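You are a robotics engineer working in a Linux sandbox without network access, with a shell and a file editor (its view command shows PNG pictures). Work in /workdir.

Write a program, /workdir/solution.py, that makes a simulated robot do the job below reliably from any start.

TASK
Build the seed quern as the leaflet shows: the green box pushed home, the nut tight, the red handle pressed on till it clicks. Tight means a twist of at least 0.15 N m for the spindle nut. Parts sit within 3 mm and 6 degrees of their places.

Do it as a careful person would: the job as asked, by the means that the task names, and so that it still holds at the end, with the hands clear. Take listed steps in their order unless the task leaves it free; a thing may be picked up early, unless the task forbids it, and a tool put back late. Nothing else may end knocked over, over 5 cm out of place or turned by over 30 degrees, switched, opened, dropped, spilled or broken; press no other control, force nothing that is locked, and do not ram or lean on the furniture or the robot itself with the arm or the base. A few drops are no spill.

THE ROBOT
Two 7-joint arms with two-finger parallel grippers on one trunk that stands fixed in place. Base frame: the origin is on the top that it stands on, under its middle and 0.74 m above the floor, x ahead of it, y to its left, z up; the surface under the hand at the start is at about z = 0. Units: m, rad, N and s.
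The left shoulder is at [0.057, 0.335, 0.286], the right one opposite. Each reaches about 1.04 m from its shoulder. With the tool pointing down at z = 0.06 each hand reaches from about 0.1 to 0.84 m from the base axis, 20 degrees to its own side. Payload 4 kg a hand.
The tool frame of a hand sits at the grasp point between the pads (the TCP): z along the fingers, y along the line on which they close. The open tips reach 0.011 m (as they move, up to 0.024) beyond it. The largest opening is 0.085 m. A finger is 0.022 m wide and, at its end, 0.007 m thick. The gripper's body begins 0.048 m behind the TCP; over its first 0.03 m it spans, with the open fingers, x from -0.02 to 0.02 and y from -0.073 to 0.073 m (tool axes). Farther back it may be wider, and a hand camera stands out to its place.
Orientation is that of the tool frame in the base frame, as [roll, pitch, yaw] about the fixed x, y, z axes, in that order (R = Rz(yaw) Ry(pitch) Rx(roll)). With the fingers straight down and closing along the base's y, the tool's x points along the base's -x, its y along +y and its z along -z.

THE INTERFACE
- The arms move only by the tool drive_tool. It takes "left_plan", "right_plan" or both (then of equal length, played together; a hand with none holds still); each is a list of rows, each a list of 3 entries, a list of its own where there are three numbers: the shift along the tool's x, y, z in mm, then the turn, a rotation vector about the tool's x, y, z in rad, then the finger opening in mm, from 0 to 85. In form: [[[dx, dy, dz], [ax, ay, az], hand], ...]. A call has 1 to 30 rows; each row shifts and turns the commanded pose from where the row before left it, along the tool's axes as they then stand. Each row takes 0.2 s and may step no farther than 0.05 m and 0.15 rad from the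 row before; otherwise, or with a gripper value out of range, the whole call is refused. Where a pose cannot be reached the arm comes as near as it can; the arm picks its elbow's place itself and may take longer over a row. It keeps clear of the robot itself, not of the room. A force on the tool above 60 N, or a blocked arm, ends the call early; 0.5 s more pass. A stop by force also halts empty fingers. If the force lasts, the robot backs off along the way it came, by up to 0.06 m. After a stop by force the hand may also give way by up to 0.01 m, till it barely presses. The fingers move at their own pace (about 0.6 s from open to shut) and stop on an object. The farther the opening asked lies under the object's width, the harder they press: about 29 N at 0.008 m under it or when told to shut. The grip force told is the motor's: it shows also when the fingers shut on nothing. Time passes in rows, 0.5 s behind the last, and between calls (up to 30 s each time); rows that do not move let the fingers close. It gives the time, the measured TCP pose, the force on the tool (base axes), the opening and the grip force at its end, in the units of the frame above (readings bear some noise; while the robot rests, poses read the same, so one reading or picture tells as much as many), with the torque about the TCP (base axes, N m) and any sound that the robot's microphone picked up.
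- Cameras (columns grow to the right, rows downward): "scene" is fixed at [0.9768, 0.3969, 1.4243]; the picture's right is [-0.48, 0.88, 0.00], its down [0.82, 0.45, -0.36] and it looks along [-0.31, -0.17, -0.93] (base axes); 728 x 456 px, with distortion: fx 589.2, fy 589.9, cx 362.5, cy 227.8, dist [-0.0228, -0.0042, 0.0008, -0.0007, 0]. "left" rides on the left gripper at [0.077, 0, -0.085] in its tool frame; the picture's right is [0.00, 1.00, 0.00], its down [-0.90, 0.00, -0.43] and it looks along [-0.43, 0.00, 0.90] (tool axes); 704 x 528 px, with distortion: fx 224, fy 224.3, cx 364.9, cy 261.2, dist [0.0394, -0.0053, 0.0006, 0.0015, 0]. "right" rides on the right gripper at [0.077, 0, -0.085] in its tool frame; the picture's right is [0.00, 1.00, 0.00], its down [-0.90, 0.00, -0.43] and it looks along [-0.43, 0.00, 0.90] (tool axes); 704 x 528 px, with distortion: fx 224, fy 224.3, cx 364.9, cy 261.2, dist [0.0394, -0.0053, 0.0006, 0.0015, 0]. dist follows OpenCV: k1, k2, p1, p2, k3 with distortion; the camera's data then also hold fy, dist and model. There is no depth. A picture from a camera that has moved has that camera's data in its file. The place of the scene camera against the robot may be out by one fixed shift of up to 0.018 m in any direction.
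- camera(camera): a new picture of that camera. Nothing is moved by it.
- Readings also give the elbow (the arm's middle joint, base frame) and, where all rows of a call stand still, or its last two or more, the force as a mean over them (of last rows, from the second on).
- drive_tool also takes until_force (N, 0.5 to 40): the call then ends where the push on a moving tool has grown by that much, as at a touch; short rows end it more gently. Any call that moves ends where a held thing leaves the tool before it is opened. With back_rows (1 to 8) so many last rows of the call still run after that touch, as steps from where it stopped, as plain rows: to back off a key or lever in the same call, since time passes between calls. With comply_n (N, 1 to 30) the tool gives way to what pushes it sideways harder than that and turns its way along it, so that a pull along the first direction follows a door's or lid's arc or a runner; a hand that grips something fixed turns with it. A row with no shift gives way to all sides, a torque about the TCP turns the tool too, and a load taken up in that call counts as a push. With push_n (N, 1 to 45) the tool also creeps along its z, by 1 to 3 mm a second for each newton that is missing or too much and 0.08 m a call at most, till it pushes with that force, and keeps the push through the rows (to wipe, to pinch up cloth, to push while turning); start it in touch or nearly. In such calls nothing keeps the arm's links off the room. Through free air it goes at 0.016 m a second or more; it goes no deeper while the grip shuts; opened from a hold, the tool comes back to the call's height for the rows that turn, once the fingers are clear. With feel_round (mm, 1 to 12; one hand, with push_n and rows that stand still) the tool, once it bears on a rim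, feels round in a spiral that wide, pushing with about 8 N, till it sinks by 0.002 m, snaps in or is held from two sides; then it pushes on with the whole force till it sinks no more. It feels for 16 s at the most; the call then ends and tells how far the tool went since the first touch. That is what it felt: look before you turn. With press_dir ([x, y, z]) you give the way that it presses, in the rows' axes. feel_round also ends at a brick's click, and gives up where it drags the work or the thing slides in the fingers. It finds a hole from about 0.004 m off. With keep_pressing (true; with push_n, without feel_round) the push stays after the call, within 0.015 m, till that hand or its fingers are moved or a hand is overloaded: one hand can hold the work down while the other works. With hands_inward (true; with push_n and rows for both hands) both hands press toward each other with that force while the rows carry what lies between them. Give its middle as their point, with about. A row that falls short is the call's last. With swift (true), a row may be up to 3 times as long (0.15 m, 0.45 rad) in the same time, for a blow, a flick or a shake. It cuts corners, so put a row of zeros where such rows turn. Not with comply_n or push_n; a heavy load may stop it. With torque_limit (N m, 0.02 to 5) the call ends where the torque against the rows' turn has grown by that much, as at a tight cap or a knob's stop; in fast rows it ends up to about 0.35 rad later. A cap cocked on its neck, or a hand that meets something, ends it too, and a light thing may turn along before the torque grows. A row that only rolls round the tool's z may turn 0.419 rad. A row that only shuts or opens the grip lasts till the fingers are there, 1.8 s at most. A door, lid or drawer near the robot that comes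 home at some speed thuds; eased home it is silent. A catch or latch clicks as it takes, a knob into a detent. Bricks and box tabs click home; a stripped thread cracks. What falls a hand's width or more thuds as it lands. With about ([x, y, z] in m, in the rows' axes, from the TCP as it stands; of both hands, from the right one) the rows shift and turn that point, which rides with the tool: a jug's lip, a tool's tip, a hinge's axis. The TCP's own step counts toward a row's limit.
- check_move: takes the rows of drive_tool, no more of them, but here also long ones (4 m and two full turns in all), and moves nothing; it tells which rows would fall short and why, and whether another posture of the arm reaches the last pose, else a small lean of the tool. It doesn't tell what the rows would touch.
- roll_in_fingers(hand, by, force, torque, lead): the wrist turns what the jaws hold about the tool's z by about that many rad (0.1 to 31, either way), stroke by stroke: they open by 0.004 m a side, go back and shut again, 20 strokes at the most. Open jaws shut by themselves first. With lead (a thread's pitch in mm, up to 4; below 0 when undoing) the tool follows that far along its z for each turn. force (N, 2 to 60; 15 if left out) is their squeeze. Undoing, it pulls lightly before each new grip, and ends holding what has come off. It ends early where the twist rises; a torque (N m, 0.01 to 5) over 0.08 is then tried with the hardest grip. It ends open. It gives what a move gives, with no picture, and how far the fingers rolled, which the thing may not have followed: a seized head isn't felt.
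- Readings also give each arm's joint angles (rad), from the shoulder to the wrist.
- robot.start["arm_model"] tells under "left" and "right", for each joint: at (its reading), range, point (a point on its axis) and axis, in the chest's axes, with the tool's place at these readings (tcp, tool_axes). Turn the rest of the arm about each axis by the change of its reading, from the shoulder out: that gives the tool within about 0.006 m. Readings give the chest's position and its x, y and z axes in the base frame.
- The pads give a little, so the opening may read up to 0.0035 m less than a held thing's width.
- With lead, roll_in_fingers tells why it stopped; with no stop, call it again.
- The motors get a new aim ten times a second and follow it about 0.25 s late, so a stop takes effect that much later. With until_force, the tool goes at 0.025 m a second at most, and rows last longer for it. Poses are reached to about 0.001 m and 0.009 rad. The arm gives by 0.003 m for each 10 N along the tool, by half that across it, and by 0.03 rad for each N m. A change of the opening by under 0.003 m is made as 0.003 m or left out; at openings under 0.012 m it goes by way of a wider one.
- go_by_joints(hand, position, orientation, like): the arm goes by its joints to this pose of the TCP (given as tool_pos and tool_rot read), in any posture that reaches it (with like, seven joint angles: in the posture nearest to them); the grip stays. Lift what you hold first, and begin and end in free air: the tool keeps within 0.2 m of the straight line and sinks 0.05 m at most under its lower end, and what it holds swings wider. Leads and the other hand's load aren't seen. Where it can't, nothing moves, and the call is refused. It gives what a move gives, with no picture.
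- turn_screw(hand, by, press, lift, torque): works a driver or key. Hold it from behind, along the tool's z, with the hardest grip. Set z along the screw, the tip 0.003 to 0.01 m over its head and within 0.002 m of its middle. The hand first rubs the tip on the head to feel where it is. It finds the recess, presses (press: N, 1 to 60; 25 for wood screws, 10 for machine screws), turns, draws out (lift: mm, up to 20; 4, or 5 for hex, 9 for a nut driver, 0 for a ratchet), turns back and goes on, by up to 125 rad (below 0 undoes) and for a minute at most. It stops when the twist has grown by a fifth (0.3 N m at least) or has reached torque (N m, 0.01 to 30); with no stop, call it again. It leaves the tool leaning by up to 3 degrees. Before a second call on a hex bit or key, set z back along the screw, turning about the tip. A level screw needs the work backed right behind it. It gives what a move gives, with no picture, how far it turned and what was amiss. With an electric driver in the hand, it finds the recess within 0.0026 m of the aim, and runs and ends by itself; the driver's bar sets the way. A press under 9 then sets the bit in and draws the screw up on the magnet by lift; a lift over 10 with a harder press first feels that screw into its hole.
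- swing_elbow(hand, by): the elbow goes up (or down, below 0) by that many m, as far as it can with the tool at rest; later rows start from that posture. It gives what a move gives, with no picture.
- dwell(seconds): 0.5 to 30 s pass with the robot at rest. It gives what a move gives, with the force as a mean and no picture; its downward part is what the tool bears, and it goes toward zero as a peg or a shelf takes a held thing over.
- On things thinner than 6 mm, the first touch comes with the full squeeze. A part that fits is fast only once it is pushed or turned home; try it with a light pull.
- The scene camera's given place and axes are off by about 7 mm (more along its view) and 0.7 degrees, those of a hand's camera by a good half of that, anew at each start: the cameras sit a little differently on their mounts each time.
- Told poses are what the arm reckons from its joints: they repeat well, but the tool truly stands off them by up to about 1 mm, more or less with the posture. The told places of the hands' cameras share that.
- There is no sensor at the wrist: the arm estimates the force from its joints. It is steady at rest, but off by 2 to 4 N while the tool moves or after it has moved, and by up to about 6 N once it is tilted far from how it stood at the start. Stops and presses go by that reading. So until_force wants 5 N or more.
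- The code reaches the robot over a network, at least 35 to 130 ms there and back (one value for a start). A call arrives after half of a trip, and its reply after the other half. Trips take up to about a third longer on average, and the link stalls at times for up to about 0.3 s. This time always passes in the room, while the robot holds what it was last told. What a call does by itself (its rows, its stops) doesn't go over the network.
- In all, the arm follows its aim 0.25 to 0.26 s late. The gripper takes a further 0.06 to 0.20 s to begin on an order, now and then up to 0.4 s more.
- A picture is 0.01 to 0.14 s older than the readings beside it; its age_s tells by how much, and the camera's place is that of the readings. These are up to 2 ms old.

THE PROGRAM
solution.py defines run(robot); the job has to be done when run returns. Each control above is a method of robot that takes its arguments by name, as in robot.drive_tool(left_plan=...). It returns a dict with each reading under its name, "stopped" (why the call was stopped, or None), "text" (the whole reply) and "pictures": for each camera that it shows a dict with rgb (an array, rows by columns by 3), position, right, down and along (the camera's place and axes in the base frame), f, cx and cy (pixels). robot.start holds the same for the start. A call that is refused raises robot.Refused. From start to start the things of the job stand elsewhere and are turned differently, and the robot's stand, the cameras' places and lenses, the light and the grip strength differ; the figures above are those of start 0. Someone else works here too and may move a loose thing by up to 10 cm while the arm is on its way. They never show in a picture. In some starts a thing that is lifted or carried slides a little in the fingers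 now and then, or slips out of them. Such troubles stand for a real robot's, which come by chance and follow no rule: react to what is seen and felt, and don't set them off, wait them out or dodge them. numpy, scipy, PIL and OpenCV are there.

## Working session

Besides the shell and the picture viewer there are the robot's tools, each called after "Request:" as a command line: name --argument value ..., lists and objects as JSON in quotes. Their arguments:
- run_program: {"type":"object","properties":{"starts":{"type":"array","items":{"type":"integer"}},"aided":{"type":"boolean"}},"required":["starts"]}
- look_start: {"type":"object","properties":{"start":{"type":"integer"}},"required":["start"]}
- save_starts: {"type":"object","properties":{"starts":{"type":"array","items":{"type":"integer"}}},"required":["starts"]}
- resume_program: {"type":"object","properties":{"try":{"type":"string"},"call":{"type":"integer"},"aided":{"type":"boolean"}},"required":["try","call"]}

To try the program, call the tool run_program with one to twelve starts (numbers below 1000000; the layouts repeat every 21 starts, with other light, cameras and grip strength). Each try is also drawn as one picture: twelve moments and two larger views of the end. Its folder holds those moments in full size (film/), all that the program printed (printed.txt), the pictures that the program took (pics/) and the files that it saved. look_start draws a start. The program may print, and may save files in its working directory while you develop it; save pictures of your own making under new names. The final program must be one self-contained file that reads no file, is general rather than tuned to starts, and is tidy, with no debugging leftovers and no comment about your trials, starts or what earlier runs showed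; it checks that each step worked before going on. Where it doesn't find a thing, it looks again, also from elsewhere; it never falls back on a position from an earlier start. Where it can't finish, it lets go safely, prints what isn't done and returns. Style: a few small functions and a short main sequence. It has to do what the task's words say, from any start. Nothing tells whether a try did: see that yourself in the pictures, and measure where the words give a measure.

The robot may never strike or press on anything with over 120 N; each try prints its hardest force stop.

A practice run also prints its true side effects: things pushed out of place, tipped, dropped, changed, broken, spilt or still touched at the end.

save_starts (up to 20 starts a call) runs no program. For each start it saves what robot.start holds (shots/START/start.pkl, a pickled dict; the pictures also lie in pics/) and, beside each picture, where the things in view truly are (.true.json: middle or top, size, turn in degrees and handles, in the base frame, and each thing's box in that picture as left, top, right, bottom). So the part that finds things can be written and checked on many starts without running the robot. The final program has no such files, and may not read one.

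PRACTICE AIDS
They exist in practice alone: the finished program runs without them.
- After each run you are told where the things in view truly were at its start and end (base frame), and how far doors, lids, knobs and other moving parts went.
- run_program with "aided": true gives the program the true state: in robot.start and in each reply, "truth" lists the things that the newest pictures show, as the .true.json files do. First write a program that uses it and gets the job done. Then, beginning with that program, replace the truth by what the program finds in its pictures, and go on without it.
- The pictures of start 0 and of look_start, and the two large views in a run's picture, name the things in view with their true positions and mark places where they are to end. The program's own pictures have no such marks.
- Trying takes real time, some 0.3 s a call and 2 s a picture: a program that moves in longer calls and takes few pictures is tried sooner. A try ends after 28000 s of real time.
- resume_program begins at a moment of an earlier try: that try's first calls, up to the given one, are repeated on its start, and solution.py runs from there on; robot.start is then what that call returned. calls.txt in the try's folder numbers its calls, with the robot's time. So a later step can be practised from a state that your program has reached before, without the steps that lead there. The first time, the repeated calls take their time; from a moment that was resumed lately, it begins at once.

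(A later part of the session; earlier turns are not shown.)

```bash
cd /workdir && cat src/70_grasp.py
```

```text
# ---------------------------------------------------------------- taking and setting down

PRICE_OF_REGRIP = 14


def alike(T, other):
    """Whether two grasps put the fingers at about the same spots."""
    return norm((T - other)[:2, 3]) < 8 and abs(T[:3, 1] @ other[:3, 1]) > 0.93


def grasps(arm, part):
    """Tool poses at which the fingers would shut on the part, as (cost, pose, width)."""
    R = part.T[:3, :3]
    level = unit(np.cross(R[:, 2], UP)) if abs(R[2, 2]) < 0.999 else R[:, 0]
    for rank, (point, width, depth, axis) in enumerate(GRIPS["lying " * lying(part) + part.name]):
        across = [pose(turn=a * R[:, 2])[:3, :3] @ level for a in range(0, 360, 12)]
        for closing in across if axis is None else (R[:, axis], -R[:, axis]):
            for lean in (0, -8, 8, -16, 16, -24, 24, -32, 32) if abs(closing[2]) < 0.2 else ():
                ahead = pose(turn=lean * closing)[:3, :3] @ unit(closing * closing[2] - UP)
                T = pose(carry(part.T, point))
                T[:3, :3] = np.c_[np.cross(closing, ahead), closing, ahead]
                for short in (0, 2.5, 5):
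                    if depth - short >= 1.5:
                        cost = 1.5 * rank + short + arm.strain(T) + 3 * sum(alike(T, old) for old in part.tried)
                        yield cost, T @ shift(z=depth - short - fingertip(width)), width


def room_to_grasp(bench, part, T, width):
    """The opening with which the hand best gets to T, and the gap that it then keeps from other things."""
    shut, best = [Body(gripper(min(width + 5, 85)), T)], (0, -1)
    for opening in (min(width + extra, 85) for extra in (24, 14, 8)):
        way = [Body(gripper(opening), T @ shift(z=-back)) for back in (0, 12, 25, 45, 70)]
        if clearance(shut + way[:1], bench.ground + [part], 3) > 1.6:
            best = max(best, (opening, clearance(way + shut, bench.things(part), 8)), key=lambda option: option[1])
        if best[1] > 5:
            break
    return best


def best_grasp(bench, arms, part, price):
    """The cheapest grasp as (arm, pose, width, opening); price tells what follows from a grip."""
    least, best = np.inf, None
    for cost, T, width, arm in sorted(((*grasp, arm) for arm in arms for grasp in grasps(arm, part)), key=lambda grasp: grasp[0]):
        if cost > least - 1:
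            break
        if arm.reaches(T) and arm.reaches(shift(z=40) @ T):
            cost += min(price(arm, inv(T) @ part.T, width), PRICE_OF_REGRIP)
            opening, gap = room_to_grasp(bench, part, T, width) if cost < least else (0, 0)
            if gap > 1.2 and cost + 12 / gap - 1.5 < least:
                least, best = cost + 12 / gap - 1.5, (arm, T, width, opening)
    if not best:
        raise Trouble(f"the {part.name} cannot be grasped")
    log("grasp", best[0].side, Body(None, best[1], "tool"), "width", best[2], "opening", best[3], "cost", round(least, 1))  # DEV
    return best


def best_place(bench, arm, part, grip, width, places):
    """The easiest of the places for a part held with this grip, as (cost, its number)."""
    things, tools = bench.things(part), np.array(places) @ inv(grip)
    options = sorted((arm.strain(T), n) for n, T in enumerate(tools) if arm.reaches(T) and arm.reaches(shift(z=60) @ T))
    for cost, number in options[:20]:
        hands = [Body(gripper(min(width + extra, 85)), shift(z=up) @ tools[number]) for extra, up in ((0, 0), (12, 0), (12, 25))]
        if clearance(hands, things, 3) > 2 and clearance(hands, bench.ground, 3) > 0.5:
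            return cost, number
    return np.inf, None


def approach(bench, arm, part):
    """Makes sure where a loose part and its neighbours are; gives the views, or nothing if one had to be sought."""
    views = examine(bench, arm, part)
    if not views:
        part.state = "lost"
        raise Trouble(f"the {part.name} is not where it was")
    near = [other for other in bench.those("loose") if other is not part and norm(other.middle - part.middle) < 230]
    if [other for other in near if gone(bench, other, views)]:
        locate(bench)
        return []
    return views


def take(bench, part, grasp, views):
    """Checks the part from just above it, grasps it and lifts it."""
    arm, T, width, opening = grasp
    grip, others, arm.opening = inv(T) @ part.T, bench.things(part), opening
    part.tried.append(T)
    back = max(fingertip(opening) + 10 - carry(grip, part.shape.wire)[:, 2].min(), 20)
    bench.travel(arm, T @ shift(z=-back))
    view = arm.look()
    seen = refine(settle(part, views + [view], others, (3, 2, 1.5)), [view], others, (1, 1, 0, 0, 0, 0.5), (2, 1.5))
    log("take", arm.side, round(support([seen], [view], others), 2), (seen.middle - part.middle).round(1))  # DEV
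    show([view], [seen], others)  # DEV
    if support([seen], [view], others) < 0.65 * support([part], views[:2], others):
        part.state = "lost"
        raise Trouble(f"the {part.name} has been moved")
    T, part.T = pose(seen.middle - part.middle) @ T, seen.T
    if not arm.feel(T, 8, 5):
        raise Trouble(f"the fingers met something on their way to the {part.name}")
    arm.hold(part, width)
    if part.name == "box":
        draw_out(bench, arm)
    arm.move(shift(z=20) @ arm.tool, 10)
    sight_held(arm)
    if not arm.grip_seen:
        arm.feel(shift(z=-20) @ arm.aim)
        leave(arm)
        part.state = "lost"
        raise Trouble(f"the {part.name} did not sit in the fingers as planned")


def draw_out(bench, arm):
    """Draws the held box out from under the deck, if any of it is there."""
    x, y, z = carry(inv(bench.base.T), arm.held.wire).T
    under = (np.abs(x) < 95) & (np.abs(y) < 85) & (z > 20) & (z < 72)
    if under.any():
        arm.move(shift(z=2) @ pose(-(y[under].max() + 88) * bench.base.T[:3, 1]) @ arm.tool, 8)


def leave(arm, room=12, back=45):
    """Opens the fingers and draws them off the part."""
    arm.release(room)
    arm.move(arm.aim @ shift(z=-back), 15)


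def lower(arm, place, rise, force=8):
    """Lowers the held part onto its place; gives how far above it the part has come to rest."""
    arm.move(shift(z=rise + 3) @ place @ inv(arm.grip), 5)
    log("above", (arm.held.T[:3, 3] - place[:3, 3]).round(1), "tilt", round(angle_between(arm.held.T[:3, 2], place[:3, 2]), 2))  # DEV
    arm.feel(shift(z=-1) @ place @ inv(arm.grip), force)
    log("lowered", (arm.held.T[:3, 3] - place[:3, 3]).round(1), arm.reply[arm.side + "_ft_force"])  # DEV
    return arm.held.T[2, 3] - place[2, 3]


def spare_places(bench, part):
    """For the roomiest spots on the board, the poses in which the part could rest there, tilted as it is."""
    resting = pose((*-part.middle[:2], BOARD_TOP - part.wire[:, 2].min())) @ part.T
    spots = carry(bench.board.T, list(itertools.product(range(-360, 361, 20), range(-110, 111, 20), [BOARD_TOP + 8])))
    room = np.min([thing.distance(spots, 200) for thing in bench.things() + [bench.runway()]], axis=0)
    merit = np.minimum(room - part.shape.radius, 45) - 0.06 * norm(spots - (480, 0, 0), axis=1)
    for x, y, _ in spots[np.argsort(-merit)[:60]]:
        places = [shift(x, y) @ spin(angle) @ resting for angle in range(0, 360, 20)]
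        yield [T for T in places if clearance([part.at(T)], bench.things()) > 12]


def set_level(part):
    """The pose in which the part comes to rest on the board."""
    axis = part.T[:3, 2]
    T = turned_about(part.middle, swing(axis, unit(axis * (1, 1, 0)) if lying(part) else UP)) @ part.T
    return shift(z=BOARD_TOP - part.at(T).wire[:, 2].min()) @ T


def put_aside(bench, arm):
    """Sets the held part down where it has room, level if the hand can do that."""
    part = arm.held
    hanging = part.at(tool_at((0, 0, 0), 0) @ arm.grip)
    for resting in (hanging.at(set_level(hanging)), hanging):
        for places in itertools.islice(filter(None, spare_places(bench, resting)), 25):
            cost, number = best_place(bench, arm, part, arm.grip, arm.width, places)
            if cost < PRICE_OF_REGRIP:
                log("park", part.name, part.at(places[number]))  # DEV
                bench.look_from(arm, shift(z=30) @ places[number] @ inv(arm.grip))
                lower(arm, places[number], 6)
                leave(arm)
                part.T = set_level(part)
                return
    raise Trouble(f"there is no room to set the {part.name} down")


def meeting_pose(arm):
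    return pose((480, 0, 230), (-45 * arm.sign, 0, 0)) @ spin(270 * arm.sign) @ FINGERS_DOWN


def price_of_passing(part, grip, width):
    """A lying part can be passed on if its top end, which points away from the camera, stands well out."""
    ends = carry(grip, [(0, 0, 0), (0, 0, 2 * part.shape.middle[2])])
    top = ends[:, 0].argmin() if part.name == "pillar" else 1
    return 0 if width < 30 and ends[top, 0] < {"pillar": -44, "handle": -34}[part.name] else np.inf


def pass_on(bench, giver):
    """Hands a lying pillar or handle to the other hand, which takes it by its top end; gives that arm."""
    taker, part = bench.other(giver), giver.held
    if giver.grip[0, 2] > 0:
        giver.grip = giver.grip @ shift(z=2 * part.shape.middle[2]) @ pose(turn=(180, 0, 0))
    bench.travel(giver, meeting_pose(giver) @ pose(-carry(giver.grip, part.shape.middle)))
    sight_held(giver)
    (point, width, depth, _), axis = GRIPS[part.name][0], meeting_pose(taker)[:3, 2]

    def grasp():
        T = pose(carry(part.T, point), swing(axis, -part.T[:3, 2]))
        T[:3, :3] = T[:3, :3] @ meeting_pose(taker)[:3, :3]
        return T @ shift(z=depth - fingertip(width))

    taker.opening = width + 24
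    bench.travel(taker, grasp() @ shift(z=-90), alone=False)
    views = []
    for back in (60, 25):
        taker.move(grasp() @ shift(z=-back), 15)
        views.append(taker.look())
        hand = giver.bodies(giver.tool)[:1]
        seen = refine(part, views, hand, (3, 3, 3, 1, 1, 1), (8, 6, 4, 3, 2, 1.5, 1.5))
        log("offered", round(support([seen], views, hand), 2), (seen.middle - part.middle).round(1), turn_of(seen.T @ inv(part.T)).round(1))  # DEV
        show(views[-1:], [seen], hand)  # DEV
        part.T = seen.T
    if part.name == "handle" and bore_shows(part.at(part.T @ END_FOR_END), views, hand) > 0.2:
        giver.grip = giver.grip @ END_FOR_END
        raise Trouble("the handle is held the wrong way round")
    if not taker.feel(grasp(), 8, 5):
        raise Trouble(f"the hands could not pass the {part.name}")
    taker.hold(part, width)
    giver.held = None
    leave(giver, 20, 110)
    bench.travel(giver, giver.rest, alone=False)
    taker.read(giver.reply)
    return taker


def pick_up(bench, part, price):
    """Picks the part up, if need be with a grip that is only good for putting it aside; gives the arm."""
    for _ in range(3):
        arm = best_grasp(bench, bench.arms, part, price)[0]
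        views = approach(bench, arm, part)
        if views:
            take(bench, part, best_grasp(bench, [arm], part, price), views)
            return arm
    raise Trouble(f"the things around the {part.name} do not stay where they were seen")


def move_aside(bench, part):
    put_aside(bench, pick_up(bench, part, lambda *grip: 0))


def askew(grip):
    return angle_between(grip[:3, 2], -UP) > 5


def price_of_bringing(bench, part, stations, arm, grip, width):
    if lying(part):
        return price_of_passing(part, grip, width)
    if part.name == "nut" and askew(grip):
        return np.inf
    return max(best_place(bench, arm, part, grip, width, places())[0] for places in stations)


def fetch(bench, part, *stations):
    """Gets the part into a hand that can bring it to one place of each station; gives that arm."""
    price = functools.partial(price_of_bringing, bench, part, stations)
    for _ in range(3):
        arm = pick_up(bench, part, price)
        if price(arm, arm.grip, arm.width) < PRICE_OF_REGRIP + 3:
            return pass_on(bench, arm) if lying(part) else arm
        put_aside(bench, arm)
    raise Trouble(f"no grip brings the {part.name} to its place")


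def hover(bench, arm, places, rise):
    """Brings the held part to that height over one of its places, sighting it and the quern; gives the place."""
    number = best_place(bench, arm, arm.held, arm.grip, arm.width, places())[1]
    if number is None:
        raise Trouble(f"the hand cannot bring the {arm.held.name} to its place")
    views = [bench.look_from(arm, shift(z=rise + 30) @ places()[number] @ inv(arm.grip) @ shift(x=-55))]
    sight_quern(bench, views)
    T = shift(z=rise + 8) @ places()[number] @ inv(arm.grip)
    arm.follow(arm.path(arm.aim, shift(z=max(arm.aim[2, 3] - T[2, 3], 0)) @ T, 20))
    arm.move(T, 15)
    views.append(sight_held(arm))
    sight_quern(bench, views)
    if arm.held.name == "handle":
        runner = bench.named("runner")
        runner.T = by_its_pin(runner, views, bench.things(runner)).T
    return places()[number]


def set_on(bench, part, places, rise, within=3):
    """Sets a part onto or into one of its places, which it leaves when lifted by rise; gives the arm and the place."""
    arm = fetch(bench, part, places)
    for _ in range(3):
        place = hover(bench, arm, places, rise)
        if lower(arm, place, rise) < within:
            leave(arm)
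            return arm, place
        arm.move(shift(z=rise + 8) @ place @ inv(arm.grip), 8)
    put_aside(bench, arm)
    raise Trouble(f"the {part.name} does not go onto its place")


def is_at(bench, part, places, within):
    """Whether a loose part is at one of the places already, as after a slip over it."""
    def near(limit):
        return any(norm(T[:3, 3] - part.T[:3, 3]) < limit for T in places())

    if part.state != "loose" or not near(within + 5):
        return False
    sight_quern(bench, approach(bench, bench.arm_for(part.middle), part) or overview(bench, OFFSETS[0]))
    return near(within)


def level_deck(bench, arm):
    """Lifts a deck that hangs askew on the pillars by its spindle and sets it on anew; gives a view of it lying level."""
    deck = bench.named("deck")
    pinch = tool_at(carry(deck.T, (0, 0, 67 + fingertip(8))), arm.yaw)
    for _ in range(4):
        view = arm.look()
        seen = refine(deck, [view], bench.things(deck), (4, 4, 6, 5, 5, 2), (14, 10, 7, 5, 3, 2, 1.5))
        if angle_between(seen.T[:3, 2], UP) < 1.6:
            return view
        log("TROUBLE deck askew", seen, round(support([seen], [view], bench.things(deck)), 2))  # DEV
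        askew, arm.opening = seen.T @ inv(deck.T) @ pinch, 46
        bench.travel(arm, askew @ shift(z=-25))
        if not arm.feel(askew):
            break
        arm.fingers(0)
        arm.move(shift(z=15) @ pinch, 2)
        arm.feel(shift(z=-1) @ pinch, 15, 2)
        arm.fingers(46)
        arm.move(shift(z=25) @ pinch, 8)
    raise Trouble("the deck does not lie level")


def confirm(bench, arm, part, place):
    """Looks whether the part that was let go sits at its place, and if so counts it as built."""
    others, part.T = bench.things(part), place
    view = arm.look() if part.name == "pillar" else level_deck(bench, arm)
    place = sight_quern(bench, [view]) @ place
    seen = refine(part.at(place), [view], others, (2, 2, 1, 0, 0, 2), (5, 3, 2, 1.5, 1.5))
    merit, off = support([seen], [view], others), seen.T[:3, 3] - place[:3, 3]
    log("confirm", part.name, round(merit, 2), off.round(1), turn_of(inv(place) @ seen.T).round(1))  # DEV
    show([view], [seen], others)  # DEV
    if merit < 0.25 or norm(off) > 2.8:
        part.state = "lost"
        raise Trouble(f"the {part.name} does not sit at its place")
    part.T, part.state = seen.T, "built"


def install(bench, part, places, rise):
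    if is_at(bench, part, places, 2.5):
        part.state = "built"
    else:
        arm, place = set_on(bench, part, places, rise)
        confirm(bench, arm, part, place)
```

```bash
cd /workdir && cat src/10_shapes.py src/15_things.py src/20_view.py
```

```text
# ---------------------------------------------------------------- shapes

def line(a, b):
    """Points along a straight edge, each followed by the edge's direction."""
    length = norm(b - a)
    count = int(np.clip(length / 2.5, 2, 40))
    t = (np.arange(count)[:, None] + 0.5) / count
    return np.hstack([a + t * (b - a), np.tile((b - a) / length, (count, 1))])


def circle(r, z, x=0, y=0):
    a = np.linspace(0, 2 * np.pi, int(np.clip(3 * r, 20, 100)), endpoint=False)
    c, s = np.cos(a), np.sin(a)
    return np.c_[x + r * c, y + r * s, z + 0 * a, -s, c, 0 * a]


def carry_edges(T, edges):
    return np.hstack([carry(T, edges[:, :3]), edges[:, 3:] @ T[:3, :3].T])


class Block:
    def __init__(self, x, y, z, at=np.eye(4)):
        spans = np.array([x, y, z], float)
        self.back, self.half = inv(at @ pose(spans.mean(1))), np.ptp(spans, axis=1) / 2
        corners = itertools.combinations(np.array(list(itertools.product(*spans))), 2)
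        self.wire = carry_edges(at, np.vstack([line(a, b) for a, b in corners if np.count_nonzero(a - b) == 1]))

    def distance(self, points):
        x, y, z = (np.abs(carry(self.back, points)) - self.half).T
        outside = np.sqrt(np.maximum(x, 0) ** 2 + np.maximum(y, 0) ** 2 + np.maximum(z, 0) ** 2)
        return outside + np.minimum(np.maximum(np.maximum(x, y), z), 0)

    def edges(self, eye):
        return self.wire


class Tray(Block):
    """A block that is hollow and open at the top."""

    def __init__(self, x, y, z, wall):
        super().__init__(x, y, z)
        self.hollow = Block(np.add(x, (wall, -wall)), np.add(y, (wall, -wall)), (z[0] + wall, z[1] + 50))
        mouth = Block(np.add(x, (wall, -wall)), np.add(y, (wall, -wall)), z).wire
        self.wire = np.vstack([self.wire, mouth[mouth[:, 2] == z[1]]])

    def distance(self, points):
        return np.maximum(super().distance(points), -self.hollow.distance(points))


class Lathe:
    """A turned body, given by its profile of (radius, height) corners."""
    CELL = 0.2

    def __init__(self, *profile, at=np.eye(4)):
        self.profile, self.at, self.back = np.array(profile, float), at, inv(at)
        self.wire = carry_edges(at, np.vstack([circle(r, z) for r, z in profile if r > 0]))
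        self.origin = np.array([0, self.profile[:, 1].min() - 30])
        cells = np.int32(np.round((self.profile - self.origin) / self.CELL))
        solid = cv2.fillPoly(np.zeros(cells.max(0)[::-1] + 150, np.uint8), [cells], 1)
        self.field = (distance_transform_edt(1 - solid) - distance_transform_edt(solid) + solid) * self.CELL

    def distance(self, points):
        x, y, z = carry(self.back, points).T
        cell = np.array([z - self.origin[1], np.hypot(x, y)]) / self.CELL
        near = np.clip(cell, 0, np.array(self.field.shape)[:, None] - 1)
        return self.field[tuple(np.int32(near + 0.5))] + np.hypot(*(cell - near)) * self.CELL

    def edges(self, eye):
        """The rims, and the flanks as they are seen from the eye."""
        x, y, z = carry(self.back, eye)
        found = [self.wire]
        for (r0, z0), (r1, z1) in zip(self.profile, self.profile[1:]):
            if z1 > z0 + 3:
                cosine = (r0 + (r1 - r0) * (z - z0) / (z1 - z0)) / max(np.hypot(x, y), 1e-6)
                for side in (-1, 1) if abs(cosine) < 1 else ():
                    T = self.at @ spin(bearing((x, y)) + side * np.degrees(np.arccos(cosine)))
                    found.append(line(*carry(T, [(r0, 0, z0), (r1, 0, z1)])))
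        return np.vstack(found)


class Shape:
    """Blocks and turned bodies, with further edges (holes, grooves) marked on them."""

    def __init__(self, *pieces, marks=()):
        self.pieces, self.marks = pieces, list(marks)
        self.wire = np.vstack([piece.wire for piece in pieces])[:, :3]
        self.middle = (self.wire.min(0) + self.wire.max(0)) / 2
        self.radius = norm(self.wire - self.middle, axis=1).max()

    def skin(self):
        """Points all over the surface."""
        spans = [np.linspace(a, b, int((b - a) / 2.5) + 2) for a, b in zip(self.wire.min(0), self.wire.max(0))]
        points = np.stack(np.meshgrid(*spans), -1).reshape(-1, 3)
        return points[np.abs(self.distance(points) + 1) < 1.3]

    def distance(self, points):
        return np.min([piece.distance(points) for piece in self.pieces], axis=0)

    def edges(self, eye):
        return np.vstack([piece.edges(eye) for piece in self.pieces] + self.marks)


class Body:
    """A shape that stands somewhere."""

    def __init__(self, shape, T, name=""):
        self.shape, self.T, self.name = shape, T, name

    def at(self, T):
        return Body(self.shape, T, self.name)

    @property
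    def middle(self):
        return carry(self.T, self.shape.middle)

    @property
    def wire(self):
        return carry(self.T, self.shape.wire)

    def distance(self, points, far=30):
        """Signed distances of the points; those beyond far are not told exactly."""
        local = carry(inv(self.T), points)
        found = np.sqrt(((local - self.shape.middle) ** 2) @ np.ones(3)) - self.shape.radius
        near = found < far
        if near.any():
            found[near] = self.shape.distance(local[near])
        return found


def clearance(movers, others, far=30):
    """The smallest gap between two groups of bodies, up to far."""
    gap = far
    for a, b in itertools.product(movers, others):
        if norm(a.middle - b.middle) < a.shape.radius + b.shape.radius + gap:
            gap = min(gap, a.distance(b.wire, gap).min(), b.distance(a.wire, gap).min())
    return gap


# ---------------------------------------------------------------- the things of the job

BOARD_TOP = 9
CORNERS = [(75, 60), (-75, 60), (-75, -60), (75, -60)]
PIN = shift(45, 0, 20)
END_FOR_END = shift(z=68) @ pose(turn=(180, 0, 0))
THREAD_PITCH = 1.25

SHAPES = {
    "board": Shape(Block((-420, 420), (-170, 170), (0, BOARD_TOP)), Block((-349, -129), (-142, -110), (9, 22)),
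                   Block((83, 89), (-127, -121), (9, 23)), marks=[circle(6.7, 22, x, -126) for x in range(-329, -148, 60)]),
    "leaflet": Shape(Block((-212, 212), (0, 308), (-3, 0))),
    "base": Shape(Block((-95, 95), (-85, 85), (0, 22)), Block((-37, 37), (76, 83), (22, 32)),
                  Block((-37, -29.8), (-75, 76), (22, 28)), Block((29.8, 37), (-75, 76), (22, 28)),
                  marks=[circle(6.5, 22, x, y) for x, y in CORNERS]),
    "pillar": Shape(Lathe((0, 0), (4, 0), (6, 2), (6, 11), (11, 11), (11, 61), (6, 61), (6, 70), (4, 72), (0, 72))),
    "deck": Shape(Block((-95, 95), (-80, 80), (0, 12)), Lathe((69.4, 12), (69.4, 21), (73.7, 21), (73.7, 12)),
                  Lathe((0, 12), (7, 12), (7, 60.5), (3.8, 63), (3.8, 76), (0, 76)),
                  marks=[circle(6.7, 12, x, y) for x, y in CORNERS] + [circle(4.8, 12, 0, y) for y in (-62.5, 62.5)]),
    "box": Shape(Tray((-29, 29), (-75, 75), (0, 34), 4),
                 Lathe((0, 0), (3, 0), (3, 11), (8, 11), (8, 16), (0, 16), at=pose((0, -75, 19), (90, 0, 0)))),
    "bed stone": Shape(Lathe((7.4, 0), (55, 0), (55, 18), (13, 18), (13, 51.4), (11.4, 53), (7.4, 53))),
    "runner": Shape(Lathe((13.5, 0), (55, 0), (55, 18), (53, 20), (24, 20), (24, 31.5), (22.5, 33), (13.5, 33)),
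                    Lathe((0, 0), (3, 0), (3, 15.5), (0, 15.5), at=PIN)),
    "nut": Shape(Lathe((4.1, 0), (15, 0), (15, 12), (14, 13), (4.1, 13))),
    "hopper": Shape(Lathe((25, 0), (28.7, 0), (28.7, 25.5), (34, 44), (31, 44), (25, 25.5))),
    "handle": Shape(Lathe((0, 0), (9, 0), (9, 64), (5.3, 68), (0, 68)), marks=[circle(9, 17), circle(4, 0)]),
}
RUNWAY = Shape(Block((-45, 50), (-270, -85), (0, 150)))  # where the box passes on its way into the base
FENCE = Shape(Block((520, 530), (-300, 300), (0, 170)))  # keeps the hands off the counter beyond the board's left end
TABLE = Body(Shape(Block((-1500, 1500), (-1500, 1500), (-50, 0))), np.eye(4), "table")

# Ways to take each part, the best first: the point between the pads, the width there, how far the fingertips
# go past that point, and the part's axis along which the fingers close (None: across its z axis).
GRIPS = {
    "pillar": [((0, 0, 50), 22, 12, None)],
    "lying pillar": [((0, 0, z), 22, 8, None) for z in (23, 49, 36)] + [((0, 0, 36), 72, 7, 2)],
    "deck": [((0, 0, 45), 14, 15, None)],
    "box": [((x, y, 24), width, 10, 0) for y in (-58, 0) for x, width in ((0, 58), (27, 4), (-27, 4))],
    "bed stone": [((0, 0, 40), 26, 12, None)],
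    "runner": [((0, 0, 27), 48, 4.5, None)],
    "nut": [((0, 0, 7), 30, 4, None)],
    "hopper": [((0, 0, 43), 68, 13, None)],
    "handle": [((0, 0, 58), 18, 10, None)],
    "lying handle": [((0, 0, z), 18, 6, None) for z in (24, 14, 32, 44, 54)] + [((0, 0, 34), 68, 6, 2)],
}


class Part(Body):
    """A part of the quern. Its state is lost, loose, held or built; tried lists the tool poses of earlier grasps."""

    def __init__(self, name):
        super().__init__(SHAPES[name], None, name)
        self.state, self.tried = "lost", []


def lying(part):
    return part.name in ("pillar", "handle") and bool(abs(part.T[2, 2]) < 0.7)


def fingertip(opening):
    """How far the fingertips reach beyond the TCP."""
    return np.sqrt(57.5 ** 2 - (opening / 2 - 5.5) ** 2) - 33


@functools.lru_cache(None)
def gripper(opening):
    """Pads, links, palm, wrist and camera in the tool frame."""
    pad, tip = opening / 2, fingertip(opening)
    knuckle, heel, root, crank = np.array([(pad + 8, tip - 44), (pad + 26, tip - 51), (13, -78), (61, -63 - 0.28 * opening)])
    pieces = []
    for side in (spin(0), spin(180)):
        pieces += [Block((-11, 11), (pad, pad + thick), (tip - back, tip - front), side)
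                   for thick, front, back in ((7.5, 0, 4), (12, 4, 12), (14, 12, 40))]
        pieces += [Block((-half, half), (-6, norm(b - a) + 6), (-6, 6), side @ pose((0, *a), (bearing(b - a), 0, 0)))
                   for a, b, half in ((knuckle, root, 20), (knuckle, heel, 9), (heel, crank, 9))]
    return Shape(*pieces, Block((-20, 20), (-38, 38), (-78, -48)), Block((-48, 48), (-48, 48), (-250, -78)),
                 Block((48, 100), (-24, 24), (-125, -72)))


# ---------------------------------------------------------------- pictures

RAY_STEPS = np.r_[np.geomspace(0.7, 20, 14), np.arange(25, 200, 6)]
FINE = 100  # images are kept as small whole numbers, in steps of one part in this many


def camera_pose(picture):
    T = pose(np.array(picture["position"]) * 1000)
    T[:3, :3] = Rotation.from_matrix(np.array([picture[k] for k in ("right", "down", "along")]).T).as_matrix()
    return T


class View:
    """A picture from a hand's camera."""

    def __init__(self, picture, arm):
        self.arm, self.tool = arm, arm.tool.copy()
        self.focal, self.centre = np.array([picture["f"], picture["fy"]]), np.array([picture["cx"], picture["cy"]])
        self.lens = picture["dist"]
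        self.rgb = cv2.GaussianBlur(picture["rgb"].astype(np.int16) * FINE, (0, 0), 0.6)
        self.free = np.zeros(self.rgb.shape[:2], np.uint8)
        self.free[4:-4, 4:-4] = 1
        self.hide(gripper(round(arm.gap)).pieces[:-2], self.tool)

    @property
    def camera(self):
        return self.tool @ self.arm.mount

    @property
    def eye(self):
        return self.camera[:3, 3]

    def project(self, points):
        local = carry(inv(self.camera), points)
        depth = np.maximum(local[..., 2], 1)
        x, y = local[..., 0] / depth, local[..., 1] / depth
        k1, k2, p1, p2, k3 = self.lens
        r2 = np.minimum(x * x + y * y, 6)
        gain = 1 + r2 * (k1 + r2 * (k2 + r2 * k3)) + 2 * (p1 * y + p2 * x)
        return np.stack([x * gain + p2 * r2, y * gain + p1 * r2], -1) * self.focal + self.centre

    def hide(self, pieces, T):
        """Rules out the pixels that these pieces cover."""
        for piece in pieces:
            hull = cv2.convexHull(np.int32(self.project(carry(T, piece.wire[:, :3])).round()))
            cv2.fillConvexPoly(self.free, hull, 0)
            cv2.polylines(self.free, [hull], True, 0, 5)

    def grain(self):
        """How clear an edge each pixel lies on, times the cosine and sine of twice its normal's angle."""
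        dx, dy = (cv2.Scharr(vivid(self.rgb), -1, *order) / 32 for order in ((1, 0), (0, 1)))
        doubled = np.dstack([(dx * dx - dy * dy).sum(2), 2 * (dx * dy).sum(2)])
        doubled = cv2.GaussianBlur(doubled, (0, 0), 0.7)
        size = norm(doubled, axis=2, keepdims=True) + 1e-6
        return np.int16(np.round(FINE * doubled / size * np.sqrt(size) / (np.sqrt(size) + 4)))

    def sees(self, points):
        return sample(self.free, self.project(points)) > 0

    def outline(self, group, others=()):
        """The edge points of a group of bodies that are in sight, with their directions."""
        edges = np.vstack([carry_edges(body.T, body.shape.edges(carry(inv(body.T), self.eye))) for body in group])
        edges = edges[self.sees(edges[:, :3])]
        for blocker in (*group, *others):
            rays = self.eye - edges[:, :3]
            rays /= norm(rays, axis=1)[:, None]
            near = norm(np.cross(blocker.middle - self.eye, rays), axis=1) < blocker.shape.radius
            along = edges[near, None, :3] + rays[near, None] * RAY_STEPS[:, None]
            near[near] = (blocker.distance(along.reshape(-1, 3), 0).reshape(along.shape[:2]) < -0.3).any(1)
            edges = edges[~near]
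        return edges

    def trace(self, edges):
        """Pixels and unit normals of edge points."""
        pixels = self.project(edges[:, :3])
        ahead = self.project(edges[:, :3] + 0.3 * edges[:, 3:]) - pixels
        return pixels, ahead[:, ::-1] * (-1, 1) / (norm(ahead, axis=1)[:, None] + 1e-9)

    def agreement(self, pixels, normals):
        """For each edge point: 1 on a clear edge of its direction, 0 on none, -1 on one across it."""
        x, y = normals.T
        return (sample(self.grain, pixels) * np.c_[x * x - y * y, 2 * x * y]).sum(-1) / FINE

    def search(self, pixels, normals, reach):
        """How far along its normal the picture's edge lies from each point, and that edge's weight."""
        steps = np.arange(-reach - 1, reach + 1.01, 0.25)
        across = pixels[:, None] + normals[:, None] * steps[:, None]
        beside = (normals[:, ::-1] * (1, -1))[:, None]
        colours = vivid(sum(sample(self.rgb, across + k * beside, cv2.INTER_CUBIC) for k in (-1, 0, 1)) / 3)
        slope = norm(colours[:, 4:] - colours[:, :-4], axis=2)
        before, here, after, steps = slope[:, :-2], slope[:, 1:-1], slope[:, 2:], steps[3:-3]
        merit = ((here >= before) & (here > after)) * np.minimum(here, 25) * np.exp(-(steps / reach) ** 2 * 1.4)
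        best = np.arange(len(pixels)), merit.argmax(1)
        a, b, c = before[best], here[best], after[best]
        offset = steps[best[1]] + 0.125 * (a - c) / np.minimum(a - 2 * b + c, -1e-6)
        found = merit[best] > 0
        return offset * found, found * np.clip((b - 2) / 15, 0, 1)


def vivid(rgb):
    """Stronger colours, which tell wood from wood."""
    rgb = np.float32(rgb) / FINE
    return 2 * rgb - rgb.mean(-1, keepdims=True)


def sample(image, pixels, how=cv2.INTER_LINEAR):
    shape = pixels.shape[:-1] + image.shape[2:]
    if not pixels.size:
        return np.zeros(shape, np.float32)
    grid = np.float32(pixels).reshape(len(pixels), -1, 2)
    return np.float32(cv2.remap(image, grid, None, how)).reshape(shape)


# ---------------------------------------------------------------- fitting shapes to pictures

def align(group, views, others, slack, reaches=(4, 3, 2, 1.5, 1.5), axes=np.eye(3), tune=None):
    """The motion that lays the edges of a rigid group of bodies on those in the views.

    slack tells how far the group may be off in three shifts and three turns along the axes.
    With tune, an arm, the place of that arm's camera is corrected as well.
    """
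    slack = np.r_[slack, (5, 5, 5, 1, 1, 1) if tune else ()] + 1e-6
    motion, gone = np.eye(4), np.zeros(len(slack))
    for stage, reach in enumerate(reaches):
        if stage in (0, len(reaches) - 2):
            moved = [body.at(motion @ body.T) for body in group]
            outlines = [carry_edges(inv(motion), view.outline(moved, others)) for view in views]
        pivot = carry(motion, group[0].middle)
        rows, offsets, weights = [], [], []
        for view, outline in zip(views, outlines):
            edges = carry_edges(motion, outline)
            points, (pixels, normals) = edges[:, :3], view.trace(edges)
            pull = np.array([((view.project(points + 0.01 * e) - pixels) * normals).sum(1) / 0.01 for e in np.eye(3)]).T
            row = [pull @ axes, np.radians(np.cross(points - pivot, pull)) @ axes]
            if tune:
                own = view.camera[:3, :3]
                row += [-pull @ own, -np.radians(np.cross(points - view.eye, pull)) @ own]
            offset, weight = view.search(pixels, normals, reach)
            rows.append(np.hstack(row)), offsets.append(offset), weights.append(weight)
        rows, offsets, weights = map(np.concatenate, (rows, offsets, weights))
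        step = np.zeros(len(slack))
        for spread in np.array([1, 0.5, 0.35, 0.25, 0.25]) * reach:
            trust = weights / (1 + ((offsets - rows @ step) / spread) ** 2)
            step = np.linalg.solve(rows.T * trust @ rows + np.diag(slack ** -2), rows.T * trust @ offsets - gone / slack ** 2)
        gone += step
        motion = pose(axes @ step[:3]) @ turned_about(pivot, axes @ step[3:6]) @ motion
        if tune:
            tune.mount = tune.mount @ pose(step[6:9], step[9:])
    return motion


def refine(body, *given, **options):
    return body.at(align([body], *given, **options) @ body.T)


def marks(group, views, others):
    """For each edge point of the group that is in sight, how well its view bears it out."""
    return np.concatenate([np.zeros(0)] + [view.agreement(*view.trace(view.outline(group, others))) for view in views])


def support(group, views, others):
    """How well the views bear out the group's edges: near 0 if it is not there."""
    found = marks(group, views, others)
    return found.sum() / (len(found) + 20)


def sketch(view, bodies, others=(), size=400, pad=14):  # DEV
    uv = view.project(view.outline(bodies, others)[:, :3]); al = np.vstack([view.project(b.wire) for b in bodies])  # DEV
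    lo = np.clip(al.min(0) - pad, 0, [680, 500]).astype(int); hi = np.clip(al.max(0) + pad, lo + 20, [704, 528]).astype(int)  # DEV
    s = size / max(hi - lo); im = np.clip(view.rgb / FINE * (.75 + .25 * view.free[..., None]), 0, 255).astype(np.uint8)  # DEV
    im = cv2.resize(im[lo[1]:hi[1], lo[0]:hi[0], ::-1], None, fx=s, fy=s, interpolation=cv2.INTER_CUBIC)  # DEV
    for u in (uv - lo + .5) * s - .5: cv2.circle(im, tuple(np.int32(u * 16)), 14, (0, 255, 0), -1, cv2.LINE_AA, 4)  # DEV
    return im  # DEV
```

```bash
cd /workdir && cat src/30_find.py src/90_dev.py build.py; cat dryall.sh
```

```text
# ---------------------------------------------------------------- finding things

# Hue, saturation and brightness (logarithmic, against the grey board), each with its spread.
PAINTS = {
    "board": ((0, 999), (0.0, 0.035), (-0.05, 0.18)),
    "steel": ((55, 60), (0.05, 0.035), (0.25, 0.3)),
    "paper": ((0, 999), (0.02, 0.05), (0.7, 0.2)),
    "shade": ((0, 999), (0.02, 0.06), (-0.9, 0.4)),
    "brown": ((38, 6), (0.38, 0.12), (-0.3, 0.35)),
    "beige": ((54.5, 3), (0.38, 0.1), (0.15, 0.35)),
    "table": ((60.5, 2), (0.52, 0.05), (0.25, 0.2)),
    "green": ((125, 12), (0.18, 0.06), (-0.15, 0.5)),
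    "brass": ((72, 4.5), (1.0, 0.4), (-0.6, 0.55)),
    "red": ((5, 7), (0.8, 0.25), (-0.3, 0.45)),
}
PAINT_OF = {"board": "board", "leaflet": "paper", "base": "brown", "deck": "brown", "box": "green", "runner": "beige",
            "bed stone": "steel", "hopper": "brass", "handle": "red", "pillar": "beige", "nut": "steel"}
WOOD = np.float32([0.256, 0.453])
CELL = 4
LEVELS = np.arange(5, 190, 8)
GRID = np.stack(np.meshgrid(np.arange(60, 920, CELL), np.arange(-620, 660, CELL), indexing="ij"), -1)


def grid_at(height):
    return np.dstack([GRID, np.full(GRID.shape[:2], height)])


def cells(points):
    """The cells of the grid over which the points lie."""
    return tuple(np.clip(np.int32((points[:, :2] - GRID[0, 0]) / CELL + 0.5), 0, np.subtract(GRID.shape[:2], 1)).T)


def paint_numbers(view):
    """For each pixel the number of the paint that it shows."""
    logs, ground = np.log(np.float32(view.rgb) / FINE + 4), grid_at(BOARD_TOP)[::2, ::2]
    seen = sample(logs, view.project(ground))[view.sees(ground)]
    seen = seen[(np.ptp(seen, axis=1) < 0.25) & (seen[:, 1] > np.log(50)) & (seen[:, 1] < np.log(150))]
    grey = np.median(seen, axis=0) if len(seen) > 100 else np.log([100, 100, 100])
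    r, g, b = np.moveaxis(logs - np.float32(grey), 2, 0)
    tint = np.dstack([r - g, g - b])
    wood = np.float32((norm(tint - WOOD, axis=2) < 0.14) & (r + g + b > 0.1))
    wood = cv2.erode(wood, np.ones((13, 13)))[::4, ::4]
    sheen = cv2.GaussianBlur((tint[::4, ::4] - WOOD) * wood[..., None], (0, 0), 8)
    sheen /= cv2.GaussianBlur(wood, (0, 0), 8)[..., None] + 0.04
    tint -= cv2.resize(sheen, r.shape[::-1]) * np.minimum(norm(tint, axis=2, keepdims=True) / norm(WOOD), 1)
    colour = bearing(np.moveaxis(tint, 2, 0)), norm(tint, axis=2), (r + g + b) / 3
    numbers, least = np.full(r.shape, 255, np.uint8), 16
    for number, paint in enumerate(PAINTS.values()):
        misfit = sum(((value - mean) / spread) ** 2 for value, (mean, spread) in zip(colour, paint))
        numbers[misfit < least], least = number, np.minimum(misfit, least)
    return numbers


def paint_votes(views):
    """For each paint, level and cell of the grid, the percentage of the views that see that paint there."""
    votes = np.zeros((len(PAINTS), len(LEVELS), *GRID.shape[:2]), np.uint8)
    painted = [paint_numbers(view) for view in views]
    for level, height in enumerate(LEVELS):
        points, counts, total = grid_at(height), np.zeros(votes[:, level].shape, np.float32), 0.3
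        for view, numbers in zip(views, painted):
            pixels = view.project(points)
            weight = sample(view.free, pixels) * np.float32(np.minimum(400 / norm(points - view.eye, axis=2), 1.5) ** 2)
            counts += weight * (sample(numbers, pixels, cv2.INTER_NEAREST) == np.arange(len(PAINTS))[:, None, None])
            total += weight
        votes[:, level] = np.round(100 * counts / total)
    return dict(zip(PAINTS, votes))


def attitudes(name):
    """The ways in which a thing may rest, with its middle over the origin."""
    shape = SHAPES[name]
    if name == "leaflet":
        return [shift(z=BOARD_TOP) @ spin(a) @ pose(turn=(59, 0, 0)) for a in range(20, 161, 3)]
    if name == "board":
        return [spin(a) for a in range(0, 360, 3)]
    upright = [spin(a) for a in range(0, {"base": 360, "box": 360, "deck": 180}.get(name, 1), 6)]
    lying = [spin(a) @ pose(turn=(0, 90, 0)) for a in range(0, {"handle": 360, "pillar": 180}.get(name, 0), 15)]
    centred = [T @ pose(-shape.middle) for T in upright + lying]
    return [shift(z=BOARD_TOP - carry(T, shape.wire)[:, 2].min()) @ T for T in centred]


def relief(known):
    """For each cell of the grid, how high the known things reach."""
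    heights = np.zeros(GRID.shape[:2], np.float32)
    for thing in known:
        points = carry(thing.T, thing.shape.skin)
        np.maximum.at(heights, cells(points), points[:, 2])
    return heights


def no_room_for(name, known, lifts):
    """For each number of levels that the thing may lie above the board, the cells where it cannot be."""
    barred = np.zeros((lifts, *GRID.shape[:2]), bool)
    holding = cv2.dilate(relief(known), np.ones((2 * int(SHAPES[name].radius / CELL) + 1,) * 2))
    for thing, lift in itertools.product(known, range(lifts)):
        if thing.name == "board":
            x, y, _ = np.moveaxis(carry(inv(thing.T), grid_at(0)), 2, 0)
            barred[lift] |= (np.abs(x + 30) > 520) | (np.abs(y - 40) > 260) | (y < 170) & (name == "leaflet")
            barred[lift] |= holding < LEVELS[lift] - 5
        else:
            barred[lift] |= thing.distance(grid_at(LEVELS[lift] + 12).reshape(-1, 3), 3).reshape(holding.shape) < 3
    return barred


def guesses(name, votes, barred):
    """Poses at which the thing's paint fills its shape and not its surroundings, the best first."""
    shape, paint, found = SHAPES[name], votes[PAINT_OF[name]], []
    for T in attitudes(name):
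        wire = carry(T, shape.wire)
        span = int(np.abs(wire[:, :2]).max() / CELL) + 5
        levels = np.flatnonzero((LEVELS > wire[:, 2].min() - 2) & (LEVELS < wire[:, 2].max() + 2))
        levels = levels[:1 if name == "board" else 9]
        steps = np.arange(-span, span + 1) * CELL
        points = np.stack(np.meshgrid(LEVELS[levels], steps, steps, indexing="ij"), -1)[..., [1, 2, 0]]
        depth = Body(shape, T).distance(points.reshape(-1, 3)).reshape(points.shape[:3])
        inside, around = depth < 1.5, (depth > 5) & (depth < 16)
        kernels = np.float32(inside / inside.sum() - 0.7 * around / around.sum()) / 100
        scores = np.zeros(barred.shape, np.float32)
        for lift in np.flatnonzero(~barred.all((1, 2))):
            for layer, kernel in zip(paint[levels[0] + lift:], kernels):
                scores[lift] += cv2.filter2D(layer, cv2.CV_32F, kernel, borderType=cv2.BORDER_CONSTANT) * ~barred[lift]
        for lift, i, j in np.argwhere((scores == maximum_filter(scores, (3, 5, 5))) & (scores > 0.06)):
            found.append((scores[lift, i, j], shift(*GRID[i, j], LEVELS[lift] - LEVELS[0]) @ T))
    return [T for _, T in sorted(found, key=lambda guess: -guess[0])]


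def nearest_views(views, point, count):
    seeing = [view for view in views if view.sees(point[None])[0]]
    return sorted(seeing, key=lambda view: norm(view.eye - point))[:count]


def nudge(body, views):
    """The best of the small shifts of the body, judged by its edges, and its support."""
    shifts = np.array(list(itertools.product((-5, -2.5, 0, 2.5, 5), (-5, -2.5, 0, 2.5, 5), (0,))))
    merits, count = np.zeros(len(shifts)), 20
    for view in views:
        edges = view.outline([body])
        merits += view.agreement(view.project(edges[:, :3] + shifts[:, None]), view.trace(edges)[1]).sum(1)
        count += len(edges)
    return merits.max() / count, body.at(pose(shifts[merits.argmax()]) @ body.T)


def rests(body, heights):
    """The body as it is, set down on or beside what lies under it, and tipped the way in which it sinks lowest."""
    def set_down(tilt, ground=heights):
        T = turned_about(body.middle, tilt) @ body.T
        points = carry(T, body.shape.skin[::3])
        return body.at(shift(z=(ground[cells(points)] - points[:, 2]).max()) @ T)

    level = set_down((0, 0, 0))
    options = [level, set_down((0, 0, 0), cv2.erode(heights, np.ones((5, 5))))]
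    for tilts in ((5, 10, 15), (24, 34)):
        tipped = min((set_down(tilt * spin(way)[:3, 0]) for tilt in tilts for way in range(0, 360, 20)),
                     key=lambda tipped: tipped.middle[2])
        options += [tipped] * bool(tipped.middle[2] < level.middle[2] - 0.5)
    found = [body]
    for option in options:
        if abs(option.middle[2] - body.middle[2]) < 25 and all(np.abs(option.wire - old.wire).max() > 2 for old in found):
            found.append(option)
    return found


def settle(body, views, others, reaches=(5, 3.5, 2.5, 1.5, 1.5)):
    """Fits a loose thing; one that stands nearly upright is taken to stand upright."""
    body = refine(body, views, others, (9, 9, 3, 4, 4, 9), reaches)
    if angle_between(body.T[:3, 2], UP) < 5:
        upright = turned_about(body.middle, swing(body.T[:3, 2], UP)) @ body.T
        body = refine(body.at(upright), views, others, (9, 9, 1, 0, 0, 9), (2, 1.5))
    return body


def by_its_pin(runner, views, others):
    """The runner, turned to where its pin shows."""
    stone, pin = (Shape(piece) for piece in runner.shape.pieces)
    turned = [runner.T @ spin(angle) for angle in np.arange(0, 360, 1.5)]
    merits = [support([Body(pin, T)], views, [Body(stone, T), *others]) for T in turned]
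    log("pin", round(max(merits), 2), np.argmax(merits) * 1.5, round(np.sort(merits)[-12], 2))  # DEV
    if max(merits) < 0.15:
        return runner
    T = turned[int(np.argmax(merits))]
    seen = refine(Body(pin, T), views, [Body(stone, T), *others], (1, 1, 0, 0, 0, 0), (2, 1.5, 1.5))
    return runner.at(T @ spin(bearing(carry(inv(T), seen.middle))))


def bore_shows(handle, views, others):
    """How clearly the views show the dark bore in the handle's lower end; below 0 if they show a plain end."""
    face, evidence = Body(Shape(Lathe((0, 0), (6.3, 0), (0, 0.2))), handle.T), 0
    cores = circle(1.2, 0)[:, :3] + np.array(list(itertools.product((-1.5, 0, 1.5), (-1.5, 0, 1.5), (0,))))[:, None]
    for view in views:
        eye = carry(inv(handle.T), view.eye)
        if -eye[2] > 0.4 * norm(eye) and len(view.outline([face], others)) == len(face.wire):
            core, rim = (sample(view.rgb, view.project(points))[..., 0] for points in (carry(handle.T, cores), face.wire))
            evidence += min(200 / norm(eye), 1) ** 2 * (0.7 - core.mean(1).min() / np.median(rim))
    return evidence


def by_its_bore(handle, views, others):
    """The handle, turned end for end if the views show its bore at the other end."""
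    twins = handle, handle.at(handle.T @ END_FOR_END)
    shows = [bore_shows(twin, views, others) for twin in twins]
    log("bore", np.round(shows, 2))  # DEV
    return settle(twins[1], views, others, (3, 2, 1.5)) if shows[1] > shows[0] + 0.05 else handle


def by_its_ends(body, views, others):
    """The body or its twin turned half round, whichever the edges that tell them apart bear out."""
    twins, merits = (body, settle(body.at(body.T @ spin(180)), views, others, (3, 2, 1.5))), [0, 0]
    for (number, twin), view in itertools.product(enumerate(twins), views):
        outline, turned = view.outline([twin], others), twin.T @ spin(180)
        shared = KDTree(carry(turned, twin.shape.edges(carry(inv(turned), view.eye))[:, :3]))
        merits[number] += view.agreement(*view.trace(outline[shared.query(outline[:, :3])[0] > 2])).sum()
    log("way round", body.name, np.round(merits))  # DEV
    return twins[int(np.argmax(merits))]


def right_way_round(body, views, others):
    judge = {"runner": by_its_pin, "handle": by_its_bore, "box": by_its_ends, "base": by_its_ends}.get(body.name)
    return judge(body, views, others) if judge else body


def spot(name, views, votes, known, lifts=1, hints=()):
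    """Poses that the thing may have, each with its support, the best first; hints are further poses to try."""
    tries = {"pillar": 75, "nut": 40}.get(name, 16) * (1 + (lifts > 1))
    heights = relief([thing for thing in known if lifts > 1 or thing.name == "board"])
    rough = [Body(SHAPES[name], T, name) for T in guesses(name, votes, no_room_for(name, known, lifts))[:tries]]
    if name not in ("board", "leaflet", "base"):
        rough = [body for guess in rough for body in rests(guess, heights)]
    rough += [Body(SHAPES[name], T, name) for T in hints]
    rough = [nudge(body, nearest_views(views, body.middle, 5)) for body in rough]
    found, others = [], [thing for thing in known if thing.name != "board"]
    reaches = (16, 12, 8, 5, 3, 2) if name in ("board", "leaflet") else (5, 3.5, 2.5, 1.5, 1.5)
    for _, body in sorted(rough, key=lambda guess: -guess[0])[:max(8, tries // 3)]:
        near = nearest_views(views, body.middle, 6)
        if near:
            body = settle(body, near, others, reaches)
            found.append((support([body], near, others), body))
    return sorted(found, key=lambda guess: -guess[0])
import pickle, time, os, traceback
DEV = dict(t=0, calls=0, ims=[], views=[], lines=[], live=False)
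def fmt(b):
    if isinstance(b, Body):
        if b.name == "tool":
            p, yaw, lean = split_tool(b.T); return f"<tool {p.round().tolist()} yaw {yaw:.0f} lean {norm(lean):.0f}>"
        return f"<{b.name} {b.T[:3, 3].round(1).tolist()} yaw {bearing(b.T[:, 0]):.1f} tilt {angle_between(b.T[:3, 2], UP):.1f}>"
    if isinstance(b, np.ndarray): return str([float(x) for x in b.round(2).ravel()]).replace(", ", ",")
    return str(b).replace("np.float64", "").replace("np.float32", "")
def log(*a):
    line = f"{DEV['t']:.0f}/{DEV['calls']} " + " ".join(map(fmt, a)).replace("\n", " ")
    DEV["lines"].append(line)
    if DEV["live"]:
        with open("log.txt", "a") as f: f.write(line + "\n")
    else: print(line)
def note_view(view):
    view.call = DEV["calls"]; b = DEV.get("bench"); a = view.arm
    DEV["views"].append(dict(call=view.call, side=a.side, tool=view.tool, gap=a.gap, mount=a.mount.copy(), held=(a.held.name, a.grip.copy()) if a.held else None,
                             things=[(t.name, t.T.copy()) for t in b.things()] if b else []))
def show(views, bodies, others):
    if DEV["live"]:
        for v in views:
            im = sketch(v, bodies, others, 320); cv2.putText(im, f"{v.call} {bodies[-1].name}", (2, 12), 0, .45, (0, 255, 255)); cv2.imwrite(f"show/{len(DEV['ims']):03d}_{v.call}.jpg", im); DEV["ims"].append(0)
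def brief(text, kw):
    side = kw.get("hand") or ("left" if "left_plan" in kw else "right" if "right_plan" in kw else "")
    if not side: return ""
    other = "right_" if side == "left" else "left_"
    return " | ".join(l.replace(side + "_", "").replace(", ", ",") for l in text.splitlines() if not l.startswith((other, "chest")) and "joints allow" not in l)
class Spy:
    def __init__(s, r): s.r = r; s.start = r.start; s.Refused = r.Refused
    def __getattr__(s, k):
        f = getattr(s.r, k)
        def g(**kw):
            DEV["calls"] += 1; out = f(**kw); DEV["t"] = out.get("t", DEV["t"])
            with open("replies.txt", "a") as fh: fh.write(f"{DEV['calls']} {k} { {a: (len(b) if 'plan' in a else b) for a, b in kw.items()} } {brief(out['text'], kw)}\n")
            if "truth" in out: DEV.setdefault("truth", []).append((DEV["calls"], out["truth"]))
            odd = {a: b for a, b in out.items() if k != "camera" and a not in s.start and a != "truth" and "mean force" not in a and "joints allow" not in a and not a.startswith(("stopped in row", "fingers rolled", "strokes"))}
            if odd: log("ODD", odd)
            return out
        return g
def dev_start(robot):
    DEV["live"] = True; os.makedirs("show", exist_ok=True); DEV["t0"] = time.time(); return Spy(robot)
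def dev_end():
    log("END real", round(time.time() - DEV["t0"]), "cpu", round(time.process_time()), traceback.format_exc()[-600:] if "NoneType: None" not in traceback.format_exc() else "")
    pickle.dump(dict(views=DEV["views"], truth=DEV.get("truth"), searches=DEV.get("searches")), open("views.pkl", "wb"))
    print(*[l[:90] for l in DEV["lines"] if "TROUBLE" in l or "SLID" in l][:8], sep="\n")
def note_search(bench, views):
    DEV.setdefault("searches", []).append(dict(calls=[v.call for v in views], board=bench.board.T.copy(), things=[(t.name, t.T.copy()) for t in bench.things()],
                                              lost=[(t.name, None if t.T is None else t.T.copy()) for t in bench.those("lost")]))
_run = run
def run(robot):
    try: _run(robot)
    finally: dev_end()
import glob,sys,re
final='final' in sys.argv
t=''
for f in sorted(glob.glob('/workdir/src/*.py')):
    if final and 'dev' in f: continue
    t+=open(f).read()
if final:
    t=''.join(l for l in t.splitlines(True) if not l.rstrip().endswith('# DEV'))
    t=re.sub(r'\n{4,}','\n\n\n',t).rstrip()+'\n'
compile(t,'solution.py','exec');open('/workdir/solution.py','w').write(t);print(len(t.splitlines()),'lines')
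cd /workdir; (python3 dry.py 0 1 2 3 4 5 6 7 8 9 10 > /tmp/d1 2>&1 &  python3 dry.py 11 12 13 14 15 16 17 18 19 20 > /tmp/d2 2>&1; wait); cat /tmp/d1 /tmp/d2 | cut -c1-300
```

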